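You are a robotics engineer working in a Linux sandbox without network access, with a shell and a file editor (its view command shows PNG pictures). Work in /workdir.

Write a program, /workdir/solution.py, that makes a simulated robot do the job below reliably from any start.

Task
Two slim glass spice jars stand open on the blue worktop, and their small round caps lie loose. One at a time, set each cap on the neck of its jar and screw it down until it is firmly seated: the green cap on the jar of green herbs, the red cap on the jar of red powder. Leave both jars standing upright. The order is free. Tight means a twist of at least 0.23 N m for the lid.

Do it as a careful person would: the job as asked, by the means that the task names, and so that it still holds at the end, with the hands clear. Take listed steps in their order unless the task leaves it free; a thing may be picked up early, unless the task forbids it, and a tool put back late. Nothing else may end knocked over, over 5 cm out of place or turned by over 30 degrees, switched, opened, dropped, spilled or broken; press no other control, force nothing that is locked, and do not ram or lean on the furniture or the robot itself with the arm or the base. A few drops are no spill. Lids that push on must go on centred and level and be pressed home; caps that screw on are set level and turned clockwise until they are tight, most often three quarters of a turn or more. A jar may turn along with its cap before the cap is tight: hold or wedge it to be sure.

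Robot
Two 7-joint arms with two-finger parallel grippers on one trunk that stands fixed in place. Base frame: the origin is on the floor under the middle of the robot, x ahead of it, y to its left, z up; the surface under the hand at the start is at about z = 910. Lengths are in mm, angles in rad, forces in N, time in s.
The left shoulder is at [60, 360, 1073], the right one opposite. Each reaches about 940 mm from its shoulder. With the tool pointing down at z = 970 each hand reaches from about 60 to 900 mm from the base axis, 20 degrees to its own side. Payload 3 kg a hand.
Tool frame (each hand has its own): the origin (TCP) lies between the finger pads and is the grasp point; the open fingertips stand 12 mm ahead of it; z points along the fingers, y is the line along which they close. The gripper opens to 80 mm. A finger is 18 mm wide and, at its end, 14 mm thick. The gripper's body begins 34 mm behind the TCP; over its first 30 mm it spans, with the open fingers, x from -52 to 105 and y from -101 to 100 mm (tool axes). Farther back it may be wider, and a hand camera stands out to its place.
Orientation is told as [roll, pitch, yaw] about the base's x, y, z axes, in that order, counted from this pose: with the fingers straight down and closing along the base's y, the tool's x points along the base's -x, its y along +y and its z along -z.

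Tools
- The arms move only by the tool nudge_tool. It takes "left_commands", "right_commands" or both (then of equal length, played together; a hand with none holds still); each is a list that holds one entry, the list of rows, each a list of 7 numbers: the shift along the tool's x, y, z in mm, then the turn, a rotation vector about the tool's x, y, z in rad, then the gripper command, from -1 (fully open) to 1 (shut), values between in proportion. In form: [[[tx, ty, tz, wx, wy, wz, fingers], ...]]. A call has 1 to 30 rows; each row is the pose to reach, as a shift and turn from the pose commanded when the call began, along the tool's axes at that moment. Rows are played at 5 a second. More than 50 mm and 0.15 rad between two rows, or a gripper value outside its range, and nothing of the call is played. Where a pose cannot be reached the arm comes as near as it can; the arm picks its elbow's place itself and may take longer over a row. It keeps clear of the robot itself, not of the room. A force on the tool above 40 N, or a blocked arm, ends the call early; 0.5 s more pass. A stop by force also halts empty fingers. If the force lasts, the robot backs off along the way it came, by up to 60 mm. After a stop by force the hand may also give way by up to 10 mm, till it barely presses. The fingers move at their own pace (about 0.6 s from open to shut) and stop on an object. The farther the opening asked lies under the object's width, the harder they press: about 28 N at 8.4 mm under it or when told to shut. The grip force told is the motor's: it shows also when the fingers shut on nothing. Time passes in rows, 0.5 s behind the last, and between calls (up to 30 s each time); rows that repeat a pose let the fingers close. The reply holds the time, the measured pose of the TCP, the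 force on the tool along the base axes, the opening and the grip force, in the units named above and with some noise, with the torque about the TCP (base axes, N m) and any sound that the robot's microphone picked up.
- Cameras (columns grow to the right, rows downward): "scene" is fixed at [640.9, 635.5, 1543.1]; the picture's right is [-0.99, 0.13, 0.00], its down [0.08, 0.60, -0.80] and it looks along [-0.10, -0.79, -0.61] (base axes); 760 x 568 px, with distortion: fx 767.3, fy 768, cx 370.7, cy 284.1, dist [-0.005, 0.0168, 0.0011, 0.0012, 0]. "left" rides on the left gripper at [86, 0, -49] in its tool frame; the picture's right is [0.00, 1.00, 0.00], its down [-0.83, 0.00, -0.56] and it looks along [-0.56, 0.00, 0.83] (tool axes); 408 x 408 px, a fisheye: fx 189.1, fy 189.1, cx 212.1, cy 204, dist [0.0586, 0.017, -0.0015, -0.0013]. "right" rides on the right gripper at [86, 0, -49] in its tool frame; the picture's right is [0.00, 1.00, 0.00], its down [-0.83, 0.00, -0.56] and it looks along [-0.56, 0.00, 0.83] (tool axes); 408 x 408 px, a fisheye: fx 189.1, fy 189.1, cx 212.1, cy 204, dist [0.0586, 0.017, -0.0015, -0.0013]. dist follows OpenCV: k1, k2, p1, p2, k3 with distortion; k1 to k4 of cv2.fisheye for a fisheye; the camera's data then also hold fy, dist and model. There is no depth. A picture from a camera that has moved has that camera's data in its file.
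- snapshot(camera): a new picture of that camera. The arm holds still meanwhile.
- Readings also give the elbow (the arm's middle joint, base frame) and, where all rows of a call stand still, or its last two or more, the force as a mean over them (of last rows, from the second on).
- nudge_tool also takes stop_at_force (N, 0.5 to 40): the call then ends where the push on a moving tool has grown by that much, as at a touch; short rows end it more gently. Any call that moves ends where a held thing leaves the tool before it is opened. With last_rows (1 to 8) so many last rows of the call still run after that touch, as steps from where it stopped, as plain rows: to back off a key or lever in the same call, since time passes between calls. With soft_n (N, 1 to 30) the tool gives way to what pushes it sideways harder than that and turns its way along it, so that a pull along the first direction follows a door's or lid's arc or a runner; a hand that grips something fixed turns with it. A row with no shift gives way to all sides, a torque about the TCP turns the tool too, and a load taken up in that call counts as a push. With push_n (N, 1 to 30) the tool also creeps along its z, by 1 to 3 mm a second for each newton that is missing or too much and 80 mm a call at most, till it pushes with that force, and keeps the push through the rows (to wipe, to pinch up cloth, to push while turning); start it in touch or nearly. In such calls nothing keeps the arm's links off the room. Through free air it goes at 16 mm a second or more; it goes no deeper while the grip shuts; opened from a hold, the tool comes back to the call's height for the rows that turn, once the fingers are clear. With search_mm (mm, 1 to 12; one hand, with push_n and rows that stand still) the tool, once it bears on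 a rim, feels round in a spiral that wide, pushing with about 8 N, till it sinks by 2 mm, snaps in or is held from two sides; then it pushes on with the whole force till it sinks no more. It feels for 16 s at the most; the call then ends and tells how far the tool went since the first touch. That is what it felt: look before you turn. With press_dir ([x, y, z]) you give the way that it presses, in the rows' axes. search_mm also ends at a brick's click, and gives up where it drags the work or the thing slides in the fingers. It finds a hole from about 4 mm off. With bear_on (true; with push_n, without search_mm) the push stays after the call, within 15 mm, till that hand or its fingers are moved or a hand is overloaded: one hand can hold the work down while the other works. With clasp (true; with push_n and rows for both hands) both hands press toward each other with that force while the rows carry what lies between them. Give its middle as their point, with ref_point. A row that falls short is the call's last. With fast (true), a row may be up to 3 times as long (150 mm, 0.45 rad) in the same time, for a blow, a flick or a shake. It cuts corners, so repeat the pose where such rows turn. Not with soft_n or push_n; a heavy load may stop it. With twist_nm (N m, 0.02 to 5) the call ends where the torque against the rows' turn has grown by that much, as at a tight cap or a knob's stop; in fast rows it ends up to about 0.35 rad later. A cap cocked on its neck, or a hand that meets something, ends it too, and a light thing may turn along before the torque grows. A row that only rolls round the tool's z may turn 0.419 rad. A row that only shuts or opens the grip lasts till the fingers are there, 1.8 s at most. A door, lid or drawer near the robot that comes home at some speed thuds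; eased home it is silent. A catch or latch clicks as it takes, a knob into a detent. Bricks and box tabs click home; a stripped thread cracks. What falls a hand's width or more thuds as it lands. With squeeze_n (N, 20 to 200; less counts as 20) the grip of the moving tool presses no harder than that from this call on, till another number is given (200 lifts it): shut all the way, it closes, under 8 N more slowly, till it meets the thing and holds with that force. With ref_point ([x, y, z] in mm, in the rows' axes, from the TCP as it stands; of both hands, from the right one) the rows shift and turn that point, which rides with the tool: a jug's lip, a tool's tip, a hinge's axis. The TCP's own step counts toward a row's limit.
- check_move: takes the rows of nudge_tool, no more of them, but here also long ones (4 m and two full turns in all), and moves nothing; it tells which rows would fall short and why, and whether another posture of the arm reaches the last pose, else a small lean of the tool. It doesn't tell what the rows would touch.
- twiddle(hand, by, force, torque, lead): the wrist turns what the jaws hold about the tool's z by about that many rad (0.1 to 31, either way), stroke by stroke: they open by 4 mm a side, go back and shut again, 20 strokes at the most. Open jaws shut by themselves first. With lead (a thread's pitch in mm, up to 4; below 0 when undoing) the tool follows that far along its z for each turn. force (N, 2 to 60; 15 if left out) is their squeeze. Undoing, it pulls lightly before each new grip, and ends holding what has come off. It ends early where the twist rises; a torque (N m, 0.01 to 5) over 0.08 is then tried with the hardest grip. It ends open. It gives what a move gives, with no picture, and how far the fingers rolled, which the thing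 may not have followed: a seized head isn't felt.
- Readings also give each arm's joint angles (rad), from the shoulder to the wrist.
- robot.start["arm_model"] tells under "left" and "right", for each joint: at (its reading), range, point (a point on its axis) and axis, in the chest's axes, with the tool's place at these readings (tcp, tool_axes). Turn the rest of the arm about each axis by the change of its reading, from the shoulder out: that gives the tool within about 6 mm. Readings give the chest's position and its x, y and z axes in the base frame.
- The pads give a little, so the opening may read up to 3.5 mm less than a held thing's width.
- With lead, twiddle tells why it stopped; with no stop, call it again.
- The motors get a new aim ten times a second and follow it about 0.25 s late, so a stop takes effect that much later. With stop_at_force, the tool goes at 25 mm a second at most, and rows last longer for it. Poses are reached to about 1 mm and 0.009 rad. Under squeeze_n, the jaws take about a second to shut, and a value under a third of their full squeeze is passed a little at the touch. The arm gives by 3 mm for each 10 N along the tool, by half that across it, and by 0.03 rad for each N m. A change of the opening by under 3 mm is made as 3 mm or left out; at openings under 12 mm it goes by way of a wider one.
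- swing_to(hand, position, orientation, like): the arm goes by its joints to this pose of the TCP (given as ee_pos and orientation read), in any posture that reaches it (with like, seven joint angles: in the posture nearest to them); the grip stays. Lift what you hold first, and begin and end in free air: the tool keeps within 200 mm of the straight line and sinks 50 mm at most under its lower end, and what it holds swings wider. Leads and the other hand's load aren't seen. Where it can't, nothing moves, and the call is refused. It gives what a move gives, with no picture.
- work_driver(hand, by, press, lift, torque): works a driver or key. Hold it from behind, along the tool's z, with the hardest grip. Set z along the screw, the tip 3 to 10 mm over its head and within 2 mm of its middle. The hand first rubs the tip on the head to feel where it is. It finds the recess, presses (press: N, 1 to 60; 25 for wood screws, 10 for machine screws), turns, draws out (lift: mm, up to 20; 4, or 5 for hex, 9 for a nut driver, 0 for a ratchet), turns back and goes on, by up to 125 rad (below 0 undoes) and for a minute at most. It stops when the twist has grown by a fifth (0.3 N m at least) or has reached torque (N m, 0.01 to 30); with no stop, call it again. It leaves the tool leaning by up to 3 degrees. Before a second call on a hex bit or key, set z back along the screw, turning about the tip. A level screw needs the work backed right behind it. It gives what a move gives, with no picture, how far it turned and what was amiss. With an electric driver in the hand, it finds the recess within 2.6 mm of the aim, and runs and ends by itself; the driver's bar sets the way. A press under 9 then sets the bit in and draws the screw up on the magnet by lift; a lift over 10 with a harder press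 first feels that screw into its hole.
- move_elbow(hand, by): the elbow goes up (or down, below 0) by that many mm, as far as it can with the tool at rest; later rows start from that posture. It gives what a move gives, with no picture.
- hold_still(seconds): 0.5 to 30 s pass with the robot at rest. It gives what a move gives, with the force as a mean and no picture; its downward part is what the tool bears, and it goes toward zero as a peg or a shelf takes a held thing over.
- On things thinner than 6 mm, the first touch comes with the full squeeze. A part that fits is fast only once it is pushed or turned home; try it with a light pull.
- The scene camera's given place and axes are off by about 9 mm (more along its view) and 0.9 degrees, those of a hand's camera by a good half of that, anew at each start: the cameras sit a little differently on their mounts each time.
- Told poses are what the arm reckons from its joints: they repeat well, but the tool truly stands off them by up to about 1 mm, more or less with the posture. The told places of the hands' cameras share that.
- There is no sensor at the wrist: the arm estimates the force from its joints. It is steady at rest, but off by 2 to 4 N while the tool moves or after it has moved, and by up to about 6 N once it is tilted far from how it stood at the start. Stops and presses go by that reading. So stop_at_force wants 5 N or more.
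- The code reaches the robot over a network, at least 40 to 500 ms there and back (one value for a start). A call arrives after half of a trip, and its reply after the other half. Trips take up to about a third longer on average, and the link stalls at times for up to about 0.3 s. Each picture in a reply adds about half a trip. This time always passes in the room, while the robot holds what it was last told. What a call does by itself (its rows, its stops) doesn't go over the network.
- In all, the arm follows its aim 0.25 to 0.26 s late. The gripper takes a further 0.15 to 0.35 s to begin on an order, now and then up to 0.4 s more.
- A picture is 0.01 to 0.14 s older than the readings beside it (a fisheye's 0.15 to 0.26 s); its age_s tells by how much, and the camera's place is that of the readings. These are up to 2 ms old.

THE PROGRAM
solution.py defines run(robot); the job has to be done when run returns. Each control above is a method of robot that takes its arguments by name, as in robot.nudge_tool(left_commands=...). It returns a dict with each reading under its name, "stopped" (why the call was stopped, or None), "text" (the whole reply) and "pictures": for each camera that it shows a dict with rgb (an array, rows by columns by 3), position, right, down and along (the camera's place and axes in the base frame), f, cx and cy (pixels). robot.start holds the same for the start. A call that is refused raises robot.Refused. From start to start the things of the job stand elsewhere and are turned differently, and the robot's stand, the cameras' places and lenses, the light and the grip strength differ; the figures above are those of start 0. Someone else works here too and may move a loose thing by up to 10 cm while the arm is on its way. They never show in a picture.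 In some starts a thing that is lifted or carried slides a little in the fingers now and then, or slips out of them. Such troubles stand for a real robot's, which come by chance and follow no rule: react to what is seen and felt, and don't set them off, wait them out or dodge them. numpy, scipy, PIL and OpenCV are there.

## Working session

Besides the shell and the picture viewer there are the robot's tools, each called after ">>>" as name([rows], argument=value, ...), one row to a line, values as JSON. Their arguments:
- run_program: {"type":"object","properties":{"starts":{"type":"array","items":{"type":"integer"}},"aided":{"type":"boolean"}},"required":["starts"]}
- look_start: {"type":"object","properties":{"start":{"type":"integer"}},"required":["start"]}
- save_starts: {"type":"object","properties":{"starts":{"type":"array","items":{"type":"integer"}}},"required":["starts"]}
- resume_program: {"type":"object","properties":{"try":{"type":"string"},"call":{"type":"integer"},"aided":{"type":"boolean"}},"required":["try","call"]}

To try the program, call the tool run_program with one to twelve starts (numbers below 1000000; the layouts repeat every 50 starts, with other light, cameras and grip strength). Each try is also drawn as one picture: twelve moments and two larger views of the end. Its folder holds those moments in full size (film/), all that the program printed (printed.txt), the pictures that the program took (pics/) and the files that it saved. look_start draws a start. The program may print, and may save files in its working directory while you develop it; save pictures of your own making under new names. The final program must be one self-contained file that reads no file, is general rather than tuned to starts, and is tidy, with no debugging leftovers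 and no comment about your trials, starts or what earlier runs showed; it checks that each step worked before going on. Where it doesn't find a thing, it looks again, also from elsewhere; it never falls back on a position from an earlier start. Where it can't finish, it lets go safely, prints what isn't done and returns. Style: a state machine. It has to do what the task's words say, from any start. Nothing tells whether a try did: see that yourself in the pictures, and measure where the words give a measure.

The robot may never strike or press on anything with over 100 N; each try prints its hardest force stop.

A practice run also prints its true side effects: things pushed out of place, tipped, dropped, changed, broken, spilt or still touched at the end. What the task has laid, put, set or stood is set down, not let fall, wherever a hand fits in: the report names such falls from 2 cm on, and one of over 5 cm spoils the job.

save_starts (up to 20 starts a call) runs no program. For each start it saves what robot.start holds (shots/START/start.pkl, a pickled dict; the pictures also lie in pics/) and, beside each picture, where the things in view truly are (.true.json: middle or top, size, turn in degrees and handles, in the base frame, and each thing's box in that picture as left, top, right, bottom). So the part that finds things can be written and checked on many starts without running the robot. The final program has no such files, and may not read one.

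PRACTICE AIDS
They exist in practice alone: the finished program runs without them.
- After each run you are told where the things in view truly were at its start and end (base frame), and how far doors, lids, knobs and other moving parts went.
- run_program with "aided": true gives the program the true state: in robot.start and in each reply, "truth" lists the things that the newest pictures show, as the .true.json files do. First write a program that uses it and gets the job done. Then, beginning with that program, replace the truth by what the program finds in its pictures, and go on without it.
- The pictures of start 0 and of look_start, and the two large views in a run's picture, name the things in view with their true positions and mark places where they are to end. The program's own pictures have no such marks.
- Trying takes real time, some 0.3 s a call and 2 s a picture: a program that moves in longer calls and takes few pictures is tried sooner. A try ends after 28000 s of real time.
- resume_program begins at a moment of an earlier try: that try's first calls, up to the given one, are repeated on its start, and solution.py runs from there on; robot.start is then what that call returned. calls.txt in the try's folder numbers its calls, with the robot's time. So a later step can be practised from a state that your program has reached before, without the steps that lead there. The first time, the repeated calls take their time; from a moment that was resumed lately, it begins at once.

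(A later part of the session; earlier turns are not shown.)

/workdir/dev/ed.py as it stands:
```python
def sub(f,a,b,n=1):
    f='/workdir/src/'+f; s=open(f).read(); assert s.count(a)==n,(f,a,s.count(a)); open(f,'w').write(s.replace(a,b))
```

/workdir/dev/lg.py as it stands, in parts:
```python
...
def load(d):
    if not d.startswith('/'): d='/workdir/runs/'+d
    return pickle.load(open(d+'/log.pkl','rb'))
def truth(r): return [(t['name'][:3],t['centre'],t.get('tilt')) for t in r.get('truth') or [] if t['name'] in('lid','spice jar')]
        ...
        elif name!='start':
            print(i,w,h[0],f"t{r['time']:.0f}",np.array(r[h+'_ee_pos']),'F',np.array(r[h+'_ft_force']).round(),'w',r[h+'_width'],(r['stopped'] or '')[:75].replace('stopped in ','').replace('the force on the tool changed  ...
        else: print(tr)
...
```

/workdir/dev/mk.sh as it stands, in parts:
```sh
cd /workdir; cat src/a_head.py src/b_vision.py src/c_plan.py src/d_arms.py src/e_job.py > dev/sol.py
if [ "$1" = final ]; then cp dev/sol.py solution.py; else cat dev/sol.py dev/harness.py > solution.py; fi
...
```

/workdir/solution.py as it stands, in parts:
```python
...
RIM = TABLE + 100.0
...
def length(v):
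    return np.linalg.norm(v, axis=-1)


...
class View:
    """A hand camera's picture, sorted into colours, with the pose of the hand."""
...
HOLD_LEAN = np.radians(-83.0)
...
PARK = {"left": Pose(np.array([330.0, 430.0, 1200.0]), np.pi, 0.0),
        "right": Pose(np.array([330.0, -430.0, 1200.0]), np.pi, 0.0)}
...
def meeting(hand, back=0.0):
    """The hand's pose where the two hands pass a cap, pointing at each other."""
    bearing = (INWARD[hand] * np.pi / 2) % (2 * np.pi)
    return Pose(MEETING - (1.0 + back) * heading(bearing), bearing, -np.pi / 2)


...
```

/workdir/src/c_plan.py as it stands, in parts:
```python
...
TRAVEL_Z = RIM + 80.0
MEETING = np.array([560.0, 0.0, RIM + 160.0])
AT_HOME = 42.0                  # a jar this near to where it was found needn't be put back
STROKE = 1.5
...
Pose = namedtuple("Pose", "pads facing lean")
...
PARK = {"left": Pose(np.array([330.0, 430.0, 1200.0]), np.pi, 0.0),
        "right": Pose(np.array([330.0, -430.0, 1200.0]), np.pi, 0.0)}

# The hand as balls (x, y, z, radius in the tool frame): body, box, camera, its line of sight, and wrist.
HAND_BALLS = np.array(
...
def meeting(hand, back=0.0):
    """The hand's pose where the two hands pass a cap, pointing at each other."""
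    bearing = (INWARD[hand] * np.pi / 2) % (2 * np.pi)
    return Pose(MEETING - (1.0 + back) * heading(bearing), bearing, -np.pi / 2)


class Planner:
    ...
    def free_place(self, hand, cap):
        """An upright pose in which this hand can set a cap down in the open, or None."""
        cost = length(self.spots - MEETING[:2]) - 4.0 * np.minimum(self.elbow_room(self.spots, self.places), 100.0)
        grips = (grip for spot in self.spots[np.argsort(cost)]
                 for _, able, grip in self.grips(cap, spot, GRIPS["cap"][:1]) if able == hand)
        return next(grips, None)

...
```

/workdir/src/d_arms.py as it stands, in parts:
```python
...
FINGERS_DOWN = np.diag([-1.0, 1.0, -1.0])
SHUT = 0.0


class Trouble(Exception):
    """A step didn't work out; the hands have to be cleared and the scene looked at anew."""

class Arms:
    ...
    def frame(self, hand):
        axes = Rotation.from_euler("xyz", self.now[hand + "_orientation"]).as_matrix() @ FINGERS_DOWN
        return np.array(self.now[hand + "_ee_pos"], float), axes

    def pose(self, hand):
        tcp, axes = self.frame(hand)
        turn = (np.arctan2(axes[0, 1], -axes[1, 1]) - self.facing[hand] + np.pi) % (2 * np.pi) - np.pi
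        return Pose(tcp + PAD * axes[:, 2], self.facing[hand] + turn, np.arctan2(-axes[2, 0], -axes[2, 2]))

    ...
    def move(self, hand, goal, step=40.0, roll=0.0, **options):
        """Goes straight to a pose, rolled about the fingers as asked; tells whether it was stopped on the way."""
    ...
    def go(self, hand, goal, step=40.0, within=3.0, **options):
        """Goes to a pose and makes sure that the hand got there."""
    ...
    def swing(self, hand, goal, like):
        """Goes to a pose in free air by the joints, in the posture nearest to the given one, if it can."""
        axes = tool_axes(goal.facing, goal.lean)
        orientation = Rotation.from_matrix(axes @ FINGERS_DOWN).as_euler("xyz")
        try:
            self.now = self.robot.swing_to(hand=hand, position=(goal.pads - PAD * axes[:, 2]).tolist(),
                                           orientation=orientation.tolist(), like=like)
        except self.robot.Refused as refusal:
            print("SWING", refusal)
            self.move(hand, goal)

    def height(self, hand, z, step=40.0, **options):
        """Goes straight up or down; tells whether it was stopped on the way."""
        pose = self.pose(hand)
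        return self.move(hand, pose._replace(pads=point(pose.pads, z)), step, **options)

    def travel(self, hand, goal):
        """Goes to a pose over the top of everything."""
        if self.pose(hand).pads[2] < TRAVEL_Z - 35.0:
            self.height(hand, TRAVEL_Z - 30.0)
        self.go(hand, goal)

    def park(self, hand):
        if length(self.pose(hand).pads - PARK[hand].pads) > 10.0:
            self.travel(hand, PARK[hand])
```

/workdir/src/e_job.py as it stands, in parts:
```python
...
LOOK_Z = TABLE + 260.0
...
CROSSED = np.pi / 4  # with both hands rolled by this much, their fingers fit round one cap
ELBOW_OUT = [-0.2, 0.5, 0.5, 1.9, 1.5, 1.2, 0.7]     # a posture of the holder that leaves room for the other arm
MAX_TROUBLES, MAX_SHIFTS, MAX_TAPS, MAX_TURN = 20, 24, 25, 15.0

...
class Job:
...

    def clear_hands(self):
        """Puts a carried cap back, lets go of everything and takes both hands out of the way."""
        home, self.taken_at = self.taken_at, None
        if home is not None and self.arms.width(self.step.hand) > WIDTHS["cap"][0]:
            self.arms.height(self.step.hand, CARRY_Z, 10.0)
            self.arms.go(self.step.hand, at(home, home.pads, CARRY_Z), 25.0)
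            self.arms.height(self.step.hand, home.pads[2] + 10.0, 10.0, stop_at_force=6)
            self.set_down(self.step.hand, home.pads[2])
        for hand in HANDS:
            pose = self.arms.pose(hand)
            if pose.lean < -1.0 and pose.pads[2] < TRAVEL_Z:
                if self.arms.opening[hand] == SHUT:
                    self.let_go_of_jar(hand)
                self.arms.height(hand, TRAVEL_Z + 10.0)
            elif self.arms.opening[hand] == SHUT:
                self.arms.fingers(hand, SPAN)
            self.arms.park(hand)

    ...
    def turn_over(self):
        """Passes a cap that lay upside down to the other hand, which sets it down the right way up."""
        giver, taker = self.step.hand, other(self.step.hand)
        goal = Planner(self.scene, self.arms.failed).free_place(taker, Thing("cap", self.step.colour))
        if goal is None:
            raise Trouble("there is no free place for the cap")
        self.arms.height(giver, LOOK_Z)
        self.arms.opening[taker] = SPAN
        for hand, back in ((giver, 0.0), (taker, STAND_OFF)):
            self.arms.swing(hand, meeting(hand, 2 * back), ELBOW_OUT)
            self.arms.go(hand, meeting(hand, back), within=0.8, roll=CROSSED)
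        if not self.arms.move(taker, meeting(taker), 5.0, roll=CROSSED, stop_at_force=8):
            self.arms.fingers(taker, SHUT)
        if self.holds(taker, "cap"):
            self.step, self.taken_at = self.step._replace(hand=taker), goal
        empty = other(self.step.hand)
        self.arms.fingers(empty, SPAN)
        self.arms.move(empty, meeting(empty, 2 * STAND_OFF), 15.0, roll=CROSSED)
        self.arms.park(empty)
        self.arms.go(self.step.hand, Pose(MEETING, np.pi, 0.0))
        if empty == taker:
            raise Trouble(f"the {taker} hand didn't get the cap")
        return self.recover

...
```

```bash
cd /workdir/dev; python - <<'EOF'
from ed import sub
sub('d_arms.py','''                                           orientation=orientation.tolist(), like=like)
        except self.robot.Refused as refusal:
            print("SWING", refusal)
            self.move(hand, goal)
''','''                                           orientation=orientation.tolist(), like=like)
            self.facing[hand] = goal.facing
        except self.robot.Refused:
            self.move(hand, goal)
''')
sub('d_arms.py','''        if length(self.pose(hand).pads - PARK[hand].pads) > 10.0:
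            self.travel(hand, PARK[hand])
''','''        """Takes a hand out of the way; by the joints where its posture bars the straight way."""
        if length(self.pose(hand).pads - PARK[hand].pads) > 10.0:
            try:
                self.travel(hand, PARK[hand])
            except Trouble:
                self.height(hand, PARK[hand].pads[2])
                self.swing(hand, PARK[hand], ELBOW_UP)
                self.go(hand, PARK[hand])
''')
sub('d_arms.py','''SHUT = 0.0
''','''SHUT = 0.0
# Postures, as joint angles: for a hand that points down, and for a level hand that leaves room for the other arm.
ELBOW_UP = [0.0, -0.5, 0.0, 2.2, 0.0, 1.4, 0.0]
ELBOW_OUT = [-0.2, 0.5, 0.5, 1.9, 1.5, 1.2, 0.7]
''')
sub('e_job.py','''ELBOW_OUT = [-0.2, 0.5, 0.5, 1.9, 1.5, 1.2, 0.7]     # a posture of the holder that leaves room for the other arm
''','')
sub('e_job.py','''meeting(hand, 2 * back), ELBOW_OUT)''','''meeting(hand, 2 * back)._replace(lean=HOLD_LEAN), ELBOW_OUT)''')
EOF
python - <<'EOF'
from lg import *
np.set_printoptions(precision=2)
for name in('035_start13','035_start24'):
  L=load(name); n=0
  for i,(nm,k,r,st,ex) in enumerate(L):
    if 'park' in st and 'go' in st and n<5:
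        h='left' if 'left_commands' in k else 'right'; n+=1
        print(h,r[h+'_ee_pos'],np.array(r[h+'_joint angles']))
EOF
cat > t_flip.py <<'EOF'
_n = [0]
def _ud(self, place):
    _n[0] += 1
    if _n[0] > 2: raise SystemExit
    return True
View.upside_down = _ud
_run = run
def run(robot):
    try: _run(robot)
    except SystemExit: pass
EOF
sh mk.sh; cat t_flip.py >> ../solution.py
```

```text
right [329.5, -429.8, 1203.3] [-0.09 -0.91 -0.11  2.49 -0.08  1.55 -0.15]
left [440.2, 250.2, 1188.0] [ 0.28 -0.52 -0.    2.29  0.    1.38 -0.9 ]
left [329.1, 429.7, 1204.9] [-0.15 -0.9  -0.07  2.48 -0.06  1.56 -0.18]
right [330.9, -430.1, 1203.1] [-0.24 -0.89 -0.01  2.48 -0.01  1.55 -0.24]
right [331.0, -431.2, 1200.4] [ 0.38 -1.   -0.39  2.48 -0.32  1.62  0.14]
right [329.9, -429.6, 1203.6] [-0.14 -0.9  -0.07  2.48 -0.05  1.55 -0.18]
left [441.1, 250.4, 1188.8] [ 0.09 -0.52  0.15  2.28  0.07  1.38 -0.96]
left [329.9, 430.2, 1203.1] [-0.3  -0.9   0.03  2.48  0.03  1.55 -0.29]
right [464.5, -324.5, 1189.0] [-0.31 -0.52  0.32  2.26  0.16  1.38 -1.24]
right [329.8, -430.5, 1204.1] [-0.64 -0.93  0.24  2.47  0.19  1.58 -0.49]
1254 solution.py
```

>>> run_program(starts=[1], aided=true)

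```text
start 1: the program ran to its end; ended at 278 s after 126 calls; force stops 0; side effects: spice/cap is still touched; picture: runs/037_start1/film.png
truly, at the start (base frame, mm): spice jar middle [561.0, 24.0, 960.0], turned 161.0 degrees; spice jar middle [669.0, -95.0, 960.0], turned 107.0 degrees; lid middle [468.0, 20.0, 919.0], turned -90.0 degrees; lid middle [468.0, -180.0, 919.0], turned -90.0 degrees; cooker oven dial middle [448.0, 342.0, 857.0], turned to 0.0 degrees (shut 0.0, open 260.0); cooker-side drawer middle [606.0, 80.0, 771.0], slid to 0.0 (shut 0.0, open 380.0); cooker front right knob middle [448.0, 473.0, 857.0], turned to 180.0 degrees (shut 180.0, open 0.0)
truly, at the end (base frame, mm): spice jar middle [561.0, 24.0, 960.0], turned 161.0 degrees; spice jar middle [669.0, -95.0, 960.0], turned 107.0 degrees; lid middle [710.0, 39.0, 1039.0], turned -106.0 degrees; cooker-side drawer middle [606.0, 80.0, 771.0], slid to 0.0 (shut 0.0, open 380.0); lid middle [468.0, -180.0, 919.0], turned -90.0 degrees; batter bowl middle [377.0, -711.0, 978.0], turned -66.0 degrees; corner drawer middle [605.0, -285.0, 770.0], slid to 0.0 (shut 0.0, open 380.0); cooker oven dial middle [448.0, 342.0, 857.0], turned to 0.0 degrees (shut 0.0, open 260.0)
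truly, parts that move: cooker oven dial turns from 0 (shut) to 260 (open) degrees: 0 at the start, 0 to 0 on the way, 0 at the end; cooker-side drawer slides from 0 (shut) to 380 (open) mm: 0 at the start, 0 to 0 on the way, 0 at the end; cooker front right knob turns from 180 (shut) to 0 (open) degrees: 180 at the start, 180 to 180 on the way, 180 at the end; corner drawer slides from 0 (shut) to 380 (open) mm: 0 at the start, 0 to 0 on the way, 0 at the end; cooker back right knob turns from 180 (shut) to 0 (open) degrees: 180 at the start, 180 to 180 on the way, 180 at the end
turn_over: a move of the left hand was refused: row 1 steps farther than a row can; nothing moved
```

```bash
cd /workdir/dev; cat > q10.py <<'EOF'
from lg import *
np.set_printoptions(precision=2)
L=load(sys.argv[1])
for i,(n,k,r,st,ex) in enumerate(L):
    if st[:1] in(['turn_over'],['recover']) and int(sys.argv[2])<=i<int(sys.argv[3]):
        h=k.get('hand') or ('left' if 'left_commands' in k else 'right')
        print(i,'/'.join(st[:3]).replace('clear_hands','ch').replace('turn_over','to').replace('/move',''),h[0],np.round(r[h+'_ee_pos']),r[h+'_orientation'],r[h+'_width'],np.round(r[h+'_joint angles'],1),np.round(r[h+'_ft_force']),(r['stopped'] or '')[:60],[l[:120] for l in r['text'].split('\n') if not l.startswith(('left','right','chest','time','stopped','stops so'))] or '',[t[1:] for t in truth(r) if t[0]=='lid' and (t[1][2]>925 or t[2])])
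EOF
python q10.py 037_start1 0 200
```

```text
32 to/height l [ 466.   19. 1174.] [0.0, -0.004, -2.356] 38.1 [ 0.  -0.1  0.6  1.9  0.1  1.3 -1.7] [-1.  1. -1.]   [([467.0, 19.0, 1169.0], 0)]
33 to/swing l [ 560.    5. 1170.] [0.038, 1.449, 1.608] 38.1 [0.1 0.  0.2 2.1 1.7 1.2 1. ] [ 0.  0. -2.]   [([560.0, 0.0, 1170.0], 83)]
34 to/go l [ 560.    5. 1170.] [-1.571, 0.784, 0.0] 38.1 [0.1 0.  0.2 2.2 1.8 1.3 0.1] [-1. -0. -0.]   [([560.0, 0.0, 1170.0], 90)]
35 to/swing r [ 560. -114. 1170.] [-0.028, 1.45, -1.599] 80.0 [-0.  -0.1  0.1  2.2  1.5  1.4  1. ] [-4. -2. -0.]   [([560.0, 0.0, 1170.0], 90)]
36 to/go r [ 560.  -60. 1169.] [-1.571, 0.784, -3.138] 60.2 [0.  0.  0.2 2.2 1.7 1.4 1.7] [-5. -2. -0.]   [([559.0, 0.0, 1170.0], 90)]
37 to/play r [ 561.   -4. 1171.] [-1.571, 0.787, 3.136] 60.2 [0.1 0.  0.3 2.2 1.8 1.3 1.7] [-4. -2. -2.]   [([559.0, -1.0, 1170.0], 90)]
38 to/fingers/still r [ 561.   -4. 1171.] [-1.572, 0.787, 3.135] 38.1 [0.1 0.  0.3 2.2 1.8 1.3 1.7] [-4. -2. -0.]   [([559.0, 0.0, 1170.0], 90)]
39 to/fingers/still l [ 560.    4. 1170.] [-1.569, 0.784, 0.002] 60.2 [0.1 0.  0.2 2.2 1.8 1.3 0.1] [-1.  0. -1.]   [([559.0, 0.0, 1170.0], 90)]
40 to/play l [ 559.  114. 1170.] [-1.569, 0.784, 0.002] 60.2 [-0.  -0.   0.1  2.2  1.6  1.5  0.1] [ 0. -1. -2.]   [([559.0, -1.0, 1170.0], 90)]
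41 to/park/travel l [ 447.  273. 1187.] [-0.372, 0.709, 0.251] 60.2 [-0.1 -0.2  0.   2.   0.5  1.9  0.3] [-0. -1.  0.]   [([559.0, 0.0, 1170.0], 90)]
42 to/park/travel l [ 330.  429. 1203.] [0.0, 0.001, -0.007] 60.2 [-0.1 -0.9 -0.1  2.5 -0.1  1.6 -0.2] [ 1. -0. -0.]   [([560.0, 0.0, 1170.0], 90)]
43 to/go r [ 562.   -3. 1172.] [-0.361, 0.71, -1.314] 38.1 [0.2 0.3 0.2 1.5 0.6 1.6 1.6] [-2. -0. -2.]   [([560.0, -2.0, 1169.0], 135)]
44 to/go r [ 560.    0. 1173.] [-0.007, 0.002, 0.005] 38.1 [ 0.3  0.2  0.3  1.6 -0.1  1.4  0.7] [-0.  1.  0.]   [([561.0, 0.0, 1170.0], 180)]
45 recover/ch/height r [ 560.    1. 1044.] [0.003, 0.004, 0.003] 38.1 [ 0.3  0.2  0.3  1.8 -0.1  1.1  0.7] [-1.  0. -0.]   [([561.0, 1.0, 1041.0], 180)]
46 recover/ch/go r [ 635.   21. 1044.] [0.0, 0.002, 1.831] 38.1 [ 0.2  0.5  0.5  1.5 -0.3  1.2 -1.1] [-0.  1.  0.]   [([635.0, 22.0, 1041.0], 180)]
47 recover/ch/go r [ 710.   40. 1043.] [-0.002, 0.004, -2.618] 38.1 [ 0.2  0.9  0.7  0.9 -0.5  1.4 -2.9] [0. 1. 2.]   [([708.0, 40.0, 1040.0], 180)]
48 recover/ch/height r [710.  40. 934.] [-0.002, 0.005, -2.62] 38.1 [ 0.2  0.9  0.7  1.1 -0.6  1.2 -2.9] [ 0. -0.  2.]   [([709.0, 39.0, 930.0], 180)]
49 recover/ch/set_down r [710.  40. 922.] [0.0, 0.005, -2.62] 38.1 [ 0.2  1.   0.6  1.1 -0.6  1.2 -2.9] [-1. -1.  4.]   [([709.0, 39.0, 919.0], 180)]
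50 recover/ch/set_down r [710.  40. 922.] [0.0, 0.005, -2.62] 60.2 [ 0.2  1.   0.6  1.1 -0.6  1.2 -2.9] [-1.  1.  4.]   [([709.0, 39.0, 919.0], 180)]
51 recover/ch/park r [ 709.   40. 1062.] [-0.002, 0.005, -2.62] 60.2 [ 0.2  0.9  0.7  0.9 -0.5  1.5 -2.9] [0. 0. 1.]   [([709.0, 39.0, 919.0], 180)]
52 recover/ch/park r [ 520. -196. 1134.] [-0.007, 0.002, 1.831] 60.2 [-0.3 -0.3  0.6  2.2  0.2  1.2 -1.6] [-0.  0.  0.]   [([709.0, 39.0, 919.0], 180)]
53 recover/ch/park r [ 331. -430. 1206.] [-0.009, 0.0, 0.005] 60.2 [-0.7 -0.9  0.3  2.5  0.2  1.6 -0.6] [-0.  1. -1.]   []
54 recover/ch/park r [ 330. -431. 1203.] [0.004, 0.002, -0.003] 60.2 [-0.7 -0.9  0.3  2.5  0.2  1.6 -0.5] [-2. -0.  0.]   []
85 to/height l [ 710.   41. 1173.] [0.001, -0.005, -2.351] 38.1 [-0.   0.9  1.1  0.8 -0.7  1.7 -1.7] [-0. -0.  0.]   [([709.0, 41.0, 1169.0], 180)]
86 to/swing l [ 673.   32. 1174.] [0.016, 0.326, -1.445] 38.1 [ 0.4  0.9  0.7  0.4 -0.8  2.1 -0.9] [-1.  0. -1.]   [([673.0, 32.0, 1169.0], 161)]
87 recover/ch/height l [ 672.   31. 1043.] [-0.005, 0.327, -1.45] 38.1 [ 0.1  0.8  0.7  1.1 -0.7  1.7 -0.7] [-1.  0.  2.]   [([672.0, 32.0, 1038.0], 161)]
88 recover/ch/go l [ 709.   41. 1044.] [0.007, -0.007, -2.346] 38.1 [-0.2  0.8  1.   1.3 -0.7  1.4 -1.6] [-1. -0. -0.]   [([708.0, 40.0, 1040.0], 179)]
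89 recover/ch/height l [709.  41. 933.] [0.002, -0.003, -2.349] 38.1 [-0.2  0.9  0.9  1.4 -0.7  1.2 -1.5] [-2.  0.  2.]   [([708.0, 40.0, 929.0], 180)]
90 recover/ch/set_down l [710.  41. 923.] [0.002, -0.003, -2.349] 38.1 [-0.2  0.9  0.9  1.4 -0.7  1.2 -1.5] [-3. -0.  3.] stopped in row 9 (left hand): the force on the tool changed   [([709.0, 40.0, 919.0], 180)]
91 recover/ch/set_down l [710.  41. 923.] [-0.005, 0.002, -2.35] 60.2 [-0.2  0.9  0.9  1.4 -0.8  1.2 -1.5] [-2. -0.  3.]   [([709.0, 40.0, 919.0], 180)]
92 recover/ch/park l [ 710.   42. 1063.] [0.003, -0.004, -2.349] 60.2 [-0.1  0.8  1.   1.2 -0.6  1.4 -1.6] [-1.  1. -0.]   [([709.0, 40.0, 919.0], 180)]
93 recover/ch/park l [ 520.  235. 1134.] [0.0, 0.002, -1.171] 60.2 [-0.8 -0.5  0.9  2.2  0.4  1.3 -1.2] [ 1.  0. -0.]   [([709.0, 40.0, 919.0], 180)]
94 recover/ch/park l [ 330.  431. 1204.] [-0.002, -0.002, 0.0] 60.2 [-1.  -1.   0.4  2.5  0.4  1.7 -0.7] [ 0. -1. -1.]   []
```

```bash
cd /workdir/dev; python - <<'EOF'
from ed import sub
sub('e_job.py','''        self.arms.height(giver, LOOK_Z)
''','''        self.arms.travel(giver, MEETING)
''')
sub('e_job.py','''Pose(MEETING, np.pi, 0.0))''','''MEETING)''')
sub('c_plan.py','''MEETING = np.array([560.0, 0.0, RIM + 160.0])
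''','')
sub('c_plan.py','''np.array([330.0, -430.0, 1200.0]), np.pi, 0.0)}
''','''np.array([330.0, -430.0, 1200.0]), np.pi, 0.0)}
MEETING = Pose(np.array([560.0, 0.0, RIM + 160.0]), np.pi, 0.0)
''')
sub('c_plan.py','Pose(MEETING - (1.0','Pose(MEETING.pads - (1.0')
sub('c_plan.py','MEETING[:2]','MEETING.pads[:2]')
sub('d_arms.py','ELBOW_UP = [0.0, -0.5, 0.0, 2.2, 0.0, 1.4, 0.0]','ELBOW_UP = [0.0, -0.9, 0.0, 2.5, 0.0, 1.6, 0.0]')
EOF
cat > t_flip.py <<'EOF'
_n = [0]
def _ud(self, place):
    _n[0] += 1
    if _n[0] > 1: raise SystemExit
    return True
View.upside_down = _ud
_run = run
def run(robot):
    try: _run(robot)
    except SystemExit: pass
EOF
sh mk.sh; cat t_flip.py >> ../solution.py
```

```text
1254 solution.py
```

>>> run_program(starts=[3,20,24,33,36,53,70,74], aided=true)

```text
start 3: the program ran to its end; ended at 186 s after 83 calls; force stops 0; side effects: spice/cap is still touched; picture: runs/038_start3/film.png
truly, at the start (base frame, mm): spice jar middle [547.0, -54.0, 960.0], turned -154.0 degrees; spice jar middle [490.0, -267.0, 960.0], turned 178.0 degrees; lid middle [467.0, -180.0, 919.0], turned -90.0 degrees; lid middle [467.0, 20.0, 919.0], turned -90.0 degrees; batter bowl middle [377.0, -711.0, 978.0], turned -66.0 degrees
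truly, at the end (base frame, mm): spice jar middle [547.0, -54.0, 960.0], turned -154.0 degrees; spice jar middle [490.0, -267.0, 960.0], turned 178.0 degrees; lid middle [621.0, 68.0, 1040.0], turned 105.0 degrees; cooker-side drawer middle [606.0, 80.0, 771.0], slid to 0.0 (shut 0.0, open 380.0); lid middle [467.0, -180.0, 919.0], turned -90.0 degrees; batter bowl middle [377.0, -711.0, 978.0], turned -66.0 degrees; cooker oven dial middle [448.0, 342.0, 857.0], turned to 0.0 degrees (shut 0.0, open 260.0); corner drawer middle [605.0, -285.0, 770.0], slid to 0.0 (shut 0.0, open 380.0)
truly, parts that move: cooker-side drawer slides from 0 (shut) to 380 (open) mm: 0 at the start, 0 to 0 on the way, 0 at the end; cooker oven dial turns from 0 (shut) to 260 (open) degrees: 0 at the start, 0 to 0 on the way, 0 at the end; cooker front right knob turns from 180 (shut) to 0 (open) degrees: 180 at the start, 180 to 180 on the way, 180 at the end; corner drawer slides from 0 (shut) to 380 (open) mm: 0 at the start, 0 to 0 on the way, 0 at the end; cooker back right knob turns from 180 (shut) to 0 (open) degrees: 180 at the start, 180 to 180 on the way, 180 at the end

start 20: the program ran to its end; ended at 1210 s after 588 calls; force stops 0; side effects: none; picture: runs/038_start20/film.png
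truly, at the start (base frame, mm): spice jar middle [642.0, 151.0, 960.0], turned 179.0 degrees; spice jar middle [631.0, -38.0, 960.0], turned 77.0 degrees; lid middle [520.0, -19.0, 919.0], turned -90.0 degrees; lid middle [520.0, 181.0, 919.0], turned -90.0 degrees; red canister lid middle [950.0, -339.0, 1065.0], turned -90.0 degrees; cooker oven dial middle [448.0, 342.0, 857.0], turned to 0.0 degrees (shut 0.0, open 260.0); red canister middle [950.0, -339.0, 990.0], turned -90.0 degrees; cooker front right knob middle [448.0, 473.0, 857.0], turned to 180.0 degrees (shut 180.0, open 0.0); corner drawer middle [605.0, -285.0, 770.0], slid to 0.0 (shut 0.0, open 380.0)
truly, at the end (base frame, mm): spice jar middle [619.0, 157.0, 960.0], turned 179.0 degrees; spice jar middle [631.0, -38.0, 960.0], turned 77.0 degrees; batter bowl middle [377.0, -711.0, 978.0], turned -66.0 degrees; cooker front right knob middle [448.0, 473.0, 857.0], turned to 180.0 degrees (shut 180.0, open 0.0); cooker oven dial middle [448.0, 342.0, 857.0], turned to 0.0 degrees (shut 0.0, open 260.0); cooker back right knob middle [448.0, 604.0, 857.0], turned to 180.0 degrees (shut 180.0, open 0.0)
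truly, parts that move: cooker oven dial turns from 0 (shut) to 260 (open) degrees: 0 at the start, 0 to 0 on the way, 0 at the end; cooker front right knob turns from 180 (shut) to 0 (open) degrees: 180 at the start, 180 to 180 on the way, 180 at the end; corner drawer slides from 0 (shut) to 380 (open) mm: 0 at the start, 0 to 0 on the way, 0 at the end; cooker-side drawer slides from 0 (shut) to 380 (open) mm: 0 at the start, 0 to 0 on the way, 0 at the end; cooker back right knob turns from 180 (shut) to 0 (open) degrees: 180 at the start, 180 to 180 on the way, 180 at the end
fetch_cap: the green cap doesn't show where it should
fetch_cap: the green cap doesn't show where it should
fetch_cap: the green cap doesn't show where it should
fetch_cap: the green cap doesn't show where it should
fetch_cap: the green cap doesn't show where it should
fetch_cap: the green cap doesn't show where it should
fetch_cap: the green cap doesn't show where it should
fetch_cap: the green cap doesn't show where it should
fetch_cap: the green cap doesn't show where it should
fetch_cap: the green cap doesn't show where it should
fetch_cap: the left hand doesn't hold the cap: its opening is 41.2
fetch_cap: the green cap doesn't show where it should
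fetch_cap: the green cap doesn't show where it should
fetch_cap: the green cap doesn't show where it should
fetch_cap: the green cap doesn't show where it should
fetch_cap: the green cap doesn't show where it should
fetch_cap: the green cap doesn't show where it should
fetch_cap: the green cap doesn't show where it should
fetch_cap: the green cap doesn't show where it should
fetch_cap: the green cap doesn't show where it should
Not screwed on: green and red

start 24: the program ran to its end; ended at 193 s after 83 calls; force stops 0; side effects: spice/cap is still touched; picture: runs/038_start24/film.png
truly, at the start (base frame, mm): spice jar middle [673.0, -15.0, 960.0], turned 91.0 degrees; spice jar middle [470.0, -257.0, 960.0], turned -24.0 degrees; lid middle [570.0, 80.0, 919.0], turned -90.0 degrees; cooker oven dial middle [498.0, 292.0, 857.0], turned to 0.0 degrees (shut 0.0, open 260.0); lid middle [570.0, -120.0, 919.0], turned -90.0 degrees; batter bowl middle [427.0, -760.0, 978.0], turned -66.0 degrees
truly, at the end (base frame, mm): spice jar middle [673.0, -15.0, 960.0], turned 91.0 degrees; spice jar middle [470.0, -257.0, 960.0], turned -24.0 degrees; lid middle [528.0, 42.0, 1039.0], turned 50.0 degrees; lid middle [570.0, -120.0, 919.0], turned -90.0 degrees; cooker-side drawer middle [655.0, 30.0, 771.0], slid to 0.0 (shut 0.0, open 380.0); cooker oven dial middle [498.0, 292.0, 857.0], turned to 0.0 degrees (shut 0.0, open 260.0); batter bowl middle [427.0, -760.0, 978.0], turned -66.0 degrees; cooker front right knob middle [498.0, 423.0, 857.0], turned to 180.0 degrees (shut 180.0, open 0.0)
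truly, parts that move: cooker oven dial turns from 0 (shut) to 260 (open) degrees: 0 at the start, 0 to 0 on the way, 0 at the end; cooker-side drawer slides from 0 (shut) to 380 (open) mm: 0 at the start, 0 to 0 on the way, 0 at the end; cooker front right knob turns from 180 (shut) to 0 (open) degrees: 180 at the start, 180 to 180 on the way, 180 at the end; cooker back right knob turns from 180 (shut) to 0 (open) degrees: 180 at the start, 180 to 180 on the way, 180 at the end; corner drawer slides from 0 (shut) to 380 (open) mm: 0 at the start, 0 to 0 on the way, 0 at the end

start 33: the program ran to its end; ended at 210 s after 98 calls; force stops 0; side effects: spice/cap is still touched; picture: runs/038_start33/film.png
truly, at the start (base frame, mm): spice jar middle [662.0, -193.0, 960.0], turned -120.0 degrees; spice jar middle [527.0, -251.0, 960.0], turned -72.0 degrees; lid middle [573.0, 20.0, 919.0], turned -90.0 degrees; lid middle [573.0, -180.0, 919.0], turned -90.0 degrees; batter bowl middle [477.0, -710.0, 978.0], turned -66.0 degrees
truly, at the end (base frame, mm): spice jar middle [662.0, -193.0, 960.0], turned -120.0 degrees; spice jar middle [527.0, -251.0, 960.0], turned -72.0 degrees; lid middle [654.0, -14.0, 1040.0], turned 112.0 degrees; lid middle [573.0, 20.0, 919.0], turned -90.0 degrees; cooker-side drawer middle [705.0, 80.0, 771.0], slid to 0.0 (shut 0.0, open 380.0); corner drawer middle [705.0, -285.0, 770.0], slid to 0.0 (shut 0.0, open 380.0); cooker front right knob middle [548.0, 473.0, 857.0], turned to 180.0 degrees (shut 180.0, open 0.0); cooker oven dial middle [548.0, 342.0, 857.0], turned to 0.0 degrees (shut 0.0, open 260.0)
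truly, parts that move: cooker oven dial turns from 0 (shut) to 260 (open) degrees: 0 at the start, 0 to 0 on the way, 0 at the end; cooker-side drawer slides from 0 (shut) to 380 (open) mm: 0 at the start, 0 to 0 on the way, 0 at the end; cooker front right knob turns from 180 (shut) to 0 (open) degrees: 180 at the start, 180 to 180 on the way, 180 at the end; cooker back right knob turns from 180 (shut) to 0 (open) degrees: 180 at the start, 180 to 180 on the way, 180 at the end; corner drawer slides from 0 (shut) to 380 (open) mm: 0 at the start, 0 to 0 on the way, 0 at the end
fetch_cap: the red jar doesn't show where it should
recover: the left hand didn't get to its place: stopped in row 5 (left hand): the held thing left the tool; the commanded pose is now the measured one

start 36: the program ran to its end; ended at 181 s after 85 calls; force stops 0; side effects: spice/cap is still touched; picture: runs/038_start36/film.png
truly, at the start (base frame, mm): spice jar middle [575.0, -106.0, 960.0], turned -142.0 degrees; spice jar middle [477.0, -256.0, 960.0], turned 8.0 degrees; lid middle [570.0, -14.0, 919.0], turned -90.0 degrees; lid middle [570.0, -214.0, 919.0], turned -90.0 degrees; batter bowl middle [427.0, -710.0, 978.0], turned -66.0 degrees
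truly, at the end (base frame, mm): spice jar middle [575.0, -106.0, 960.0], turned -142.0 degrees; spice jar middle [477.0, -256.0, 960.0], turned 8.0 degrees; lid middle [561.0, 41.0, 1040.0], turned 89.0 degrees; lid middle [570.0, -214.0, 919.0], turned -90.0 degrees; cooker-side drawer middle [655.0, 80.0, 771.0], slid to 0.0 (shut 0.0, open 380.0); cooker oven dial middle [498.0, 342.0, 857.0], turned to 0.0 degrees (shut 0.0, open 260.0); batter bowl middle [427.0, -710.0, 978.0], turned -66.0 degrees; corner drawer middle [655.0, -285.0, 770.0], slid to 0.0 (shut 0.0, open 380.0)
truly, parts that move: cooker-side drawer slides from 0 (shut) to 380 (open) mm: 0 at the start, 0 to 0 on the way, 0 at the end; cooker oven dial turns from 0 (shut) to 260 (open) degrees: 0 at the start, 0 to 0 on the way, 0 at the end; cooker front right knob turns from 180 (shut) to 0 (open) degrees: 180 at the start, 180 to 180 on the way, 180 at the end; corner drawer slides from 0 (shut) to 380 (open) mm: 0 at the start, 0 to 0 on the way, 0 at the end; cooker back right knob turns from 180 (shut) to 0 (open) degrees: 180 at the start, 180 to 180 on the way, 180 at the end

start 53: the program ran to its end; ended at 192 s after 83 calls; force stops 0; side effects: spice/cap is still touched; picture: runs/038_start53/film.png
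truly, at the start (base frame, mm): spice jar middle [547.0, -54.0, 960.0], turned -154.0 degrees; spice jar middle [490.0, -267.0, 960.0], turned 178.0 degrees; lid middle [467.0, -180.0, 919.0], turned -90.0 degrees; lid middle [467.0, 20.0, 919.0], turned -90.0 degrees; batter bowl middle [377.0, -711.0, 978.0], turned -66.0 degrees; corner drawer middle [605.0, -285.0, 770.0], slid to 0.0 (shut 0.0, open 380.0)
truly, at the end (base frame, mm): spice jar middle [547.0, -54.0, 960.0], turned -154.0 degrees; spice jar middle [490.0, -267.0, 960.0], turned 178.0 degrees; lid middle [622.0, 70.0, 1040.0], turned 89.0 degrees; cooker-side drawer middle [606.0, 80.0, 771.0], slid to 0.0 (shut 0.0, open 380.0); lid middle [467.0, -180.0, 919.0], turned -90.0 degrees; batter bowl middle [377.0, -711.0, 978.0], turned -66.0 degrees; cooker oven dial middle [448.0, 342.0, 857.0], turned to 0.0 degrees (shut 0.0, open 260.0); corner drawer middle [605.0, -285.0, 770.0], slid to 0.0 (shut 0.0, open 380.0)
truly, parts that move: corner drawer slides from 0 (shut) to 380 (open) mm: 0 at the start, 0 to 0 on the way, 0 at the end; cooker-side drawer slides from 0 (shut) to 380 (open) mm: 0 at the start, 0 to 0 on the way, 0 at the end; cooker oven dial turns from 0 (shut) to 260 (open) degrees: 0 at the start, 0 to 0 on the way, 0 at the end; cooker front right knob turns from 180 (shut) to 0 (open) degrees: 180 at the start, 180 to 180 on the way, 180 at the end; cooker back right knob turns from 180 (shut) to 0 (open) degrees: 180 at the start, 180 to 180 on the way, 180 at the end

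start 70: the program ran to its end; ended at 190 s after 84 calls; force stops 0; side effects: spice/cap is still touched; picture: runs/038_start70/film.png
truly, at the start (base frame, mm): spice jar middle [642.0, 151.0, 960.0], turned 179.0 degrees; spice jar middle [631.0, -38.0, 960.0], turned 77.0 degrees; lid middle [520.0, 181.0, 919.0], turned -90.0 degrees; cooker oven dial middle [448.0, 342.0, 857.0], turned to 0.0 degrees (shut 0.0, open 260.0); lid middle [520.0, -19.0, 919.0], turned -90.0 degrees; cooker front right knob middle [448.0, 473.0, 857.0], turned to 180.0 degrees (shut 180.0, open 0.0); cooker-side drawer middle [606.0, 80.0, 771.0], slid to 0.0 (shut 0.0, open 380.0); corner drawer middle [605.0, -285.0, 770.0], slid to 0.0 (shut 0.0, open 380.0); cooker back right knob middle [448.0, 604.0, 857.0], turned to 180.0 degrees (shut 180.0, open 0.0)
truly, at the end (base frame, mm): spice jar middle [642.0, 151.0, 960.0], turned 179.0 degrees; spice jar middle [631.0, -38.0, 960.0], turned 77.0 degrees; lid middle [498.0, 130.0, 1039.0], turned 54.0 degrees; lid middle [520.0, -19.0, 919.0], turned -90.0 degrees; cooker oven dial middle [448.0, 342.0, 857.0], turned to 0.0 degrees (shut 0.0, open 260.0); cooker-side drawer middle [606.0, 80.0, 771.0], slid to 0.0 (shut 0.0, open 380.0); batter bowl middle [377.0, -711.0, 978.0], turned -66.0 degrees; cooker front right knob middle [448.0, 473.0, 857.0], turned to 180.0 degrees (shut 180.0, open 0.0)
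truly, parts that move: cooker oven dial turns from 0 (shut) to 260 (open) degrees: 0 at the start, 0 to 0 on the way, 0 at the end; cooker front right knob turns from 180 (shut) to 0 (open) degrees: 180 at the start, 180 to 180 on the way, 180 at the end; cooker-side drawer slides from 0 (shut) to 380 (open) mm: 0 at the start, 0 to 0 on the way, 0 at the end; corner drawer slides from 0 (shut) to 380 (open) mm: 0 at the start, 0 to 0 on the way, 0 at the end; cooker back right knob turns from 180 (shut) to 0 (open) degrees: 180 at the start, 180 to 180 on the way, 180 at the end

start 74: the program ran to its end; ended at 198 s after 85 calls; force stops 0; side effects: spice/cap is still touched; picture: runs/038_start74/film.png
truly, at the start (base frame, mm): spice jar middle [673.0, -15.0, 960.0], turned 91.0 degrees; spice jar middle [470.0, -257.0, 960.0], turned -24.0 degrees; lid middle [570.0, 80.0, 919.0], turned -90.0 degrees; lid middle [570.0, -120.0, 919.0], turned -90.0 degrees; cooker oven dial middle [498.0, 292.0, 857.0], turned to 0.0 degrees (shut 0.0, open 260.0)
truly, at the end (base frame, mm): spice jar middle [673.0, -15.0, 960.0], turned 91.0 degrees; spice jar middle [470.0, -257.0, 960.0], turned -24.0 degrees; lid middle [530.0, 41.0, 1039.0], turned 45.0 degrees; lid middle [570.0, -120.0, 919.0], turned -90.0 degrees; cooker-side drawer middle [655.0, 30.0, 771.0], slid to 0.0 (shut 0.0, open 380.0); cooker oven dial middle [498.0, 292.0, 857.0], turned to 0.0 degrees (shut 0.0, open 260.0); batter bowl middle [427.0, -760.0, 978.0], turned -66.0 degrees; cooker front right knob middle [498.0, 423.0, 857.0], turned to 180.0 degrees (shut 180.0, open 0.0)
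truly, parts that move: cooker oven dial turns from 0 (shut) to 260 (open) degrees: 0 at the start, 0 to 0 on the way, 0 at the end; cooker-side drawer slides from 0 (shut) to 380 (open) mm: 0 at the start, 0 to 0 on the way, 0 at the end; cooker front right knob turns from 180 (shut) to 0 (open) degrees: 180 at the start, 180 to 180 on the way, 180 at the end; cooker back right knob turns from 180 (shut) to 0 (open) degrees: 180 at the start, 180 to 180 on the way, 180 at the end; corner drawer slides from 0 (shut) to 380 (open) mm: 0 at the start, 0 to 0 on the way, 0 at the end
```

```bash
cd /workdir; ls; wc -l src/*; cat dev/mk.sh; ls runs | tail -30
```

```text
dev
pics
runs
shots
solution.py
src
start0
   57 src/a_head.py
  324 src/b_vision.py
  370 src/c_plan.py
  126 src/d_arms.py
  350 src/e_job.py
 1227 total
cd /workdir; cat src/a_head.py src/b_vision.py src/c_plan.py src/d_arms.py src/e_job.py > dev/sol.py
if [ "$1" = final ]; then cp dev/sol.py solution.py; else cat dev/sol.py dev/harness.py > solution.py; fi
python -c "import ast;ast.parse(open('/workdir/solution.py').read())"; wc -l solution.py
030_start20
030_start21
030_start22
030_start66
031_start10
032_start10
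033_start10
034_start19
035_start13
035_start23
035_start24
035_start25
035_start26
035_start27
035_start28
035_start29
035_start30
035_start31
035_start32
035_start34
036_start1
037_start1
038_start20
038_start24
038_start3
038_start33
038_start36
038_start53
038_start70
038_start74
```

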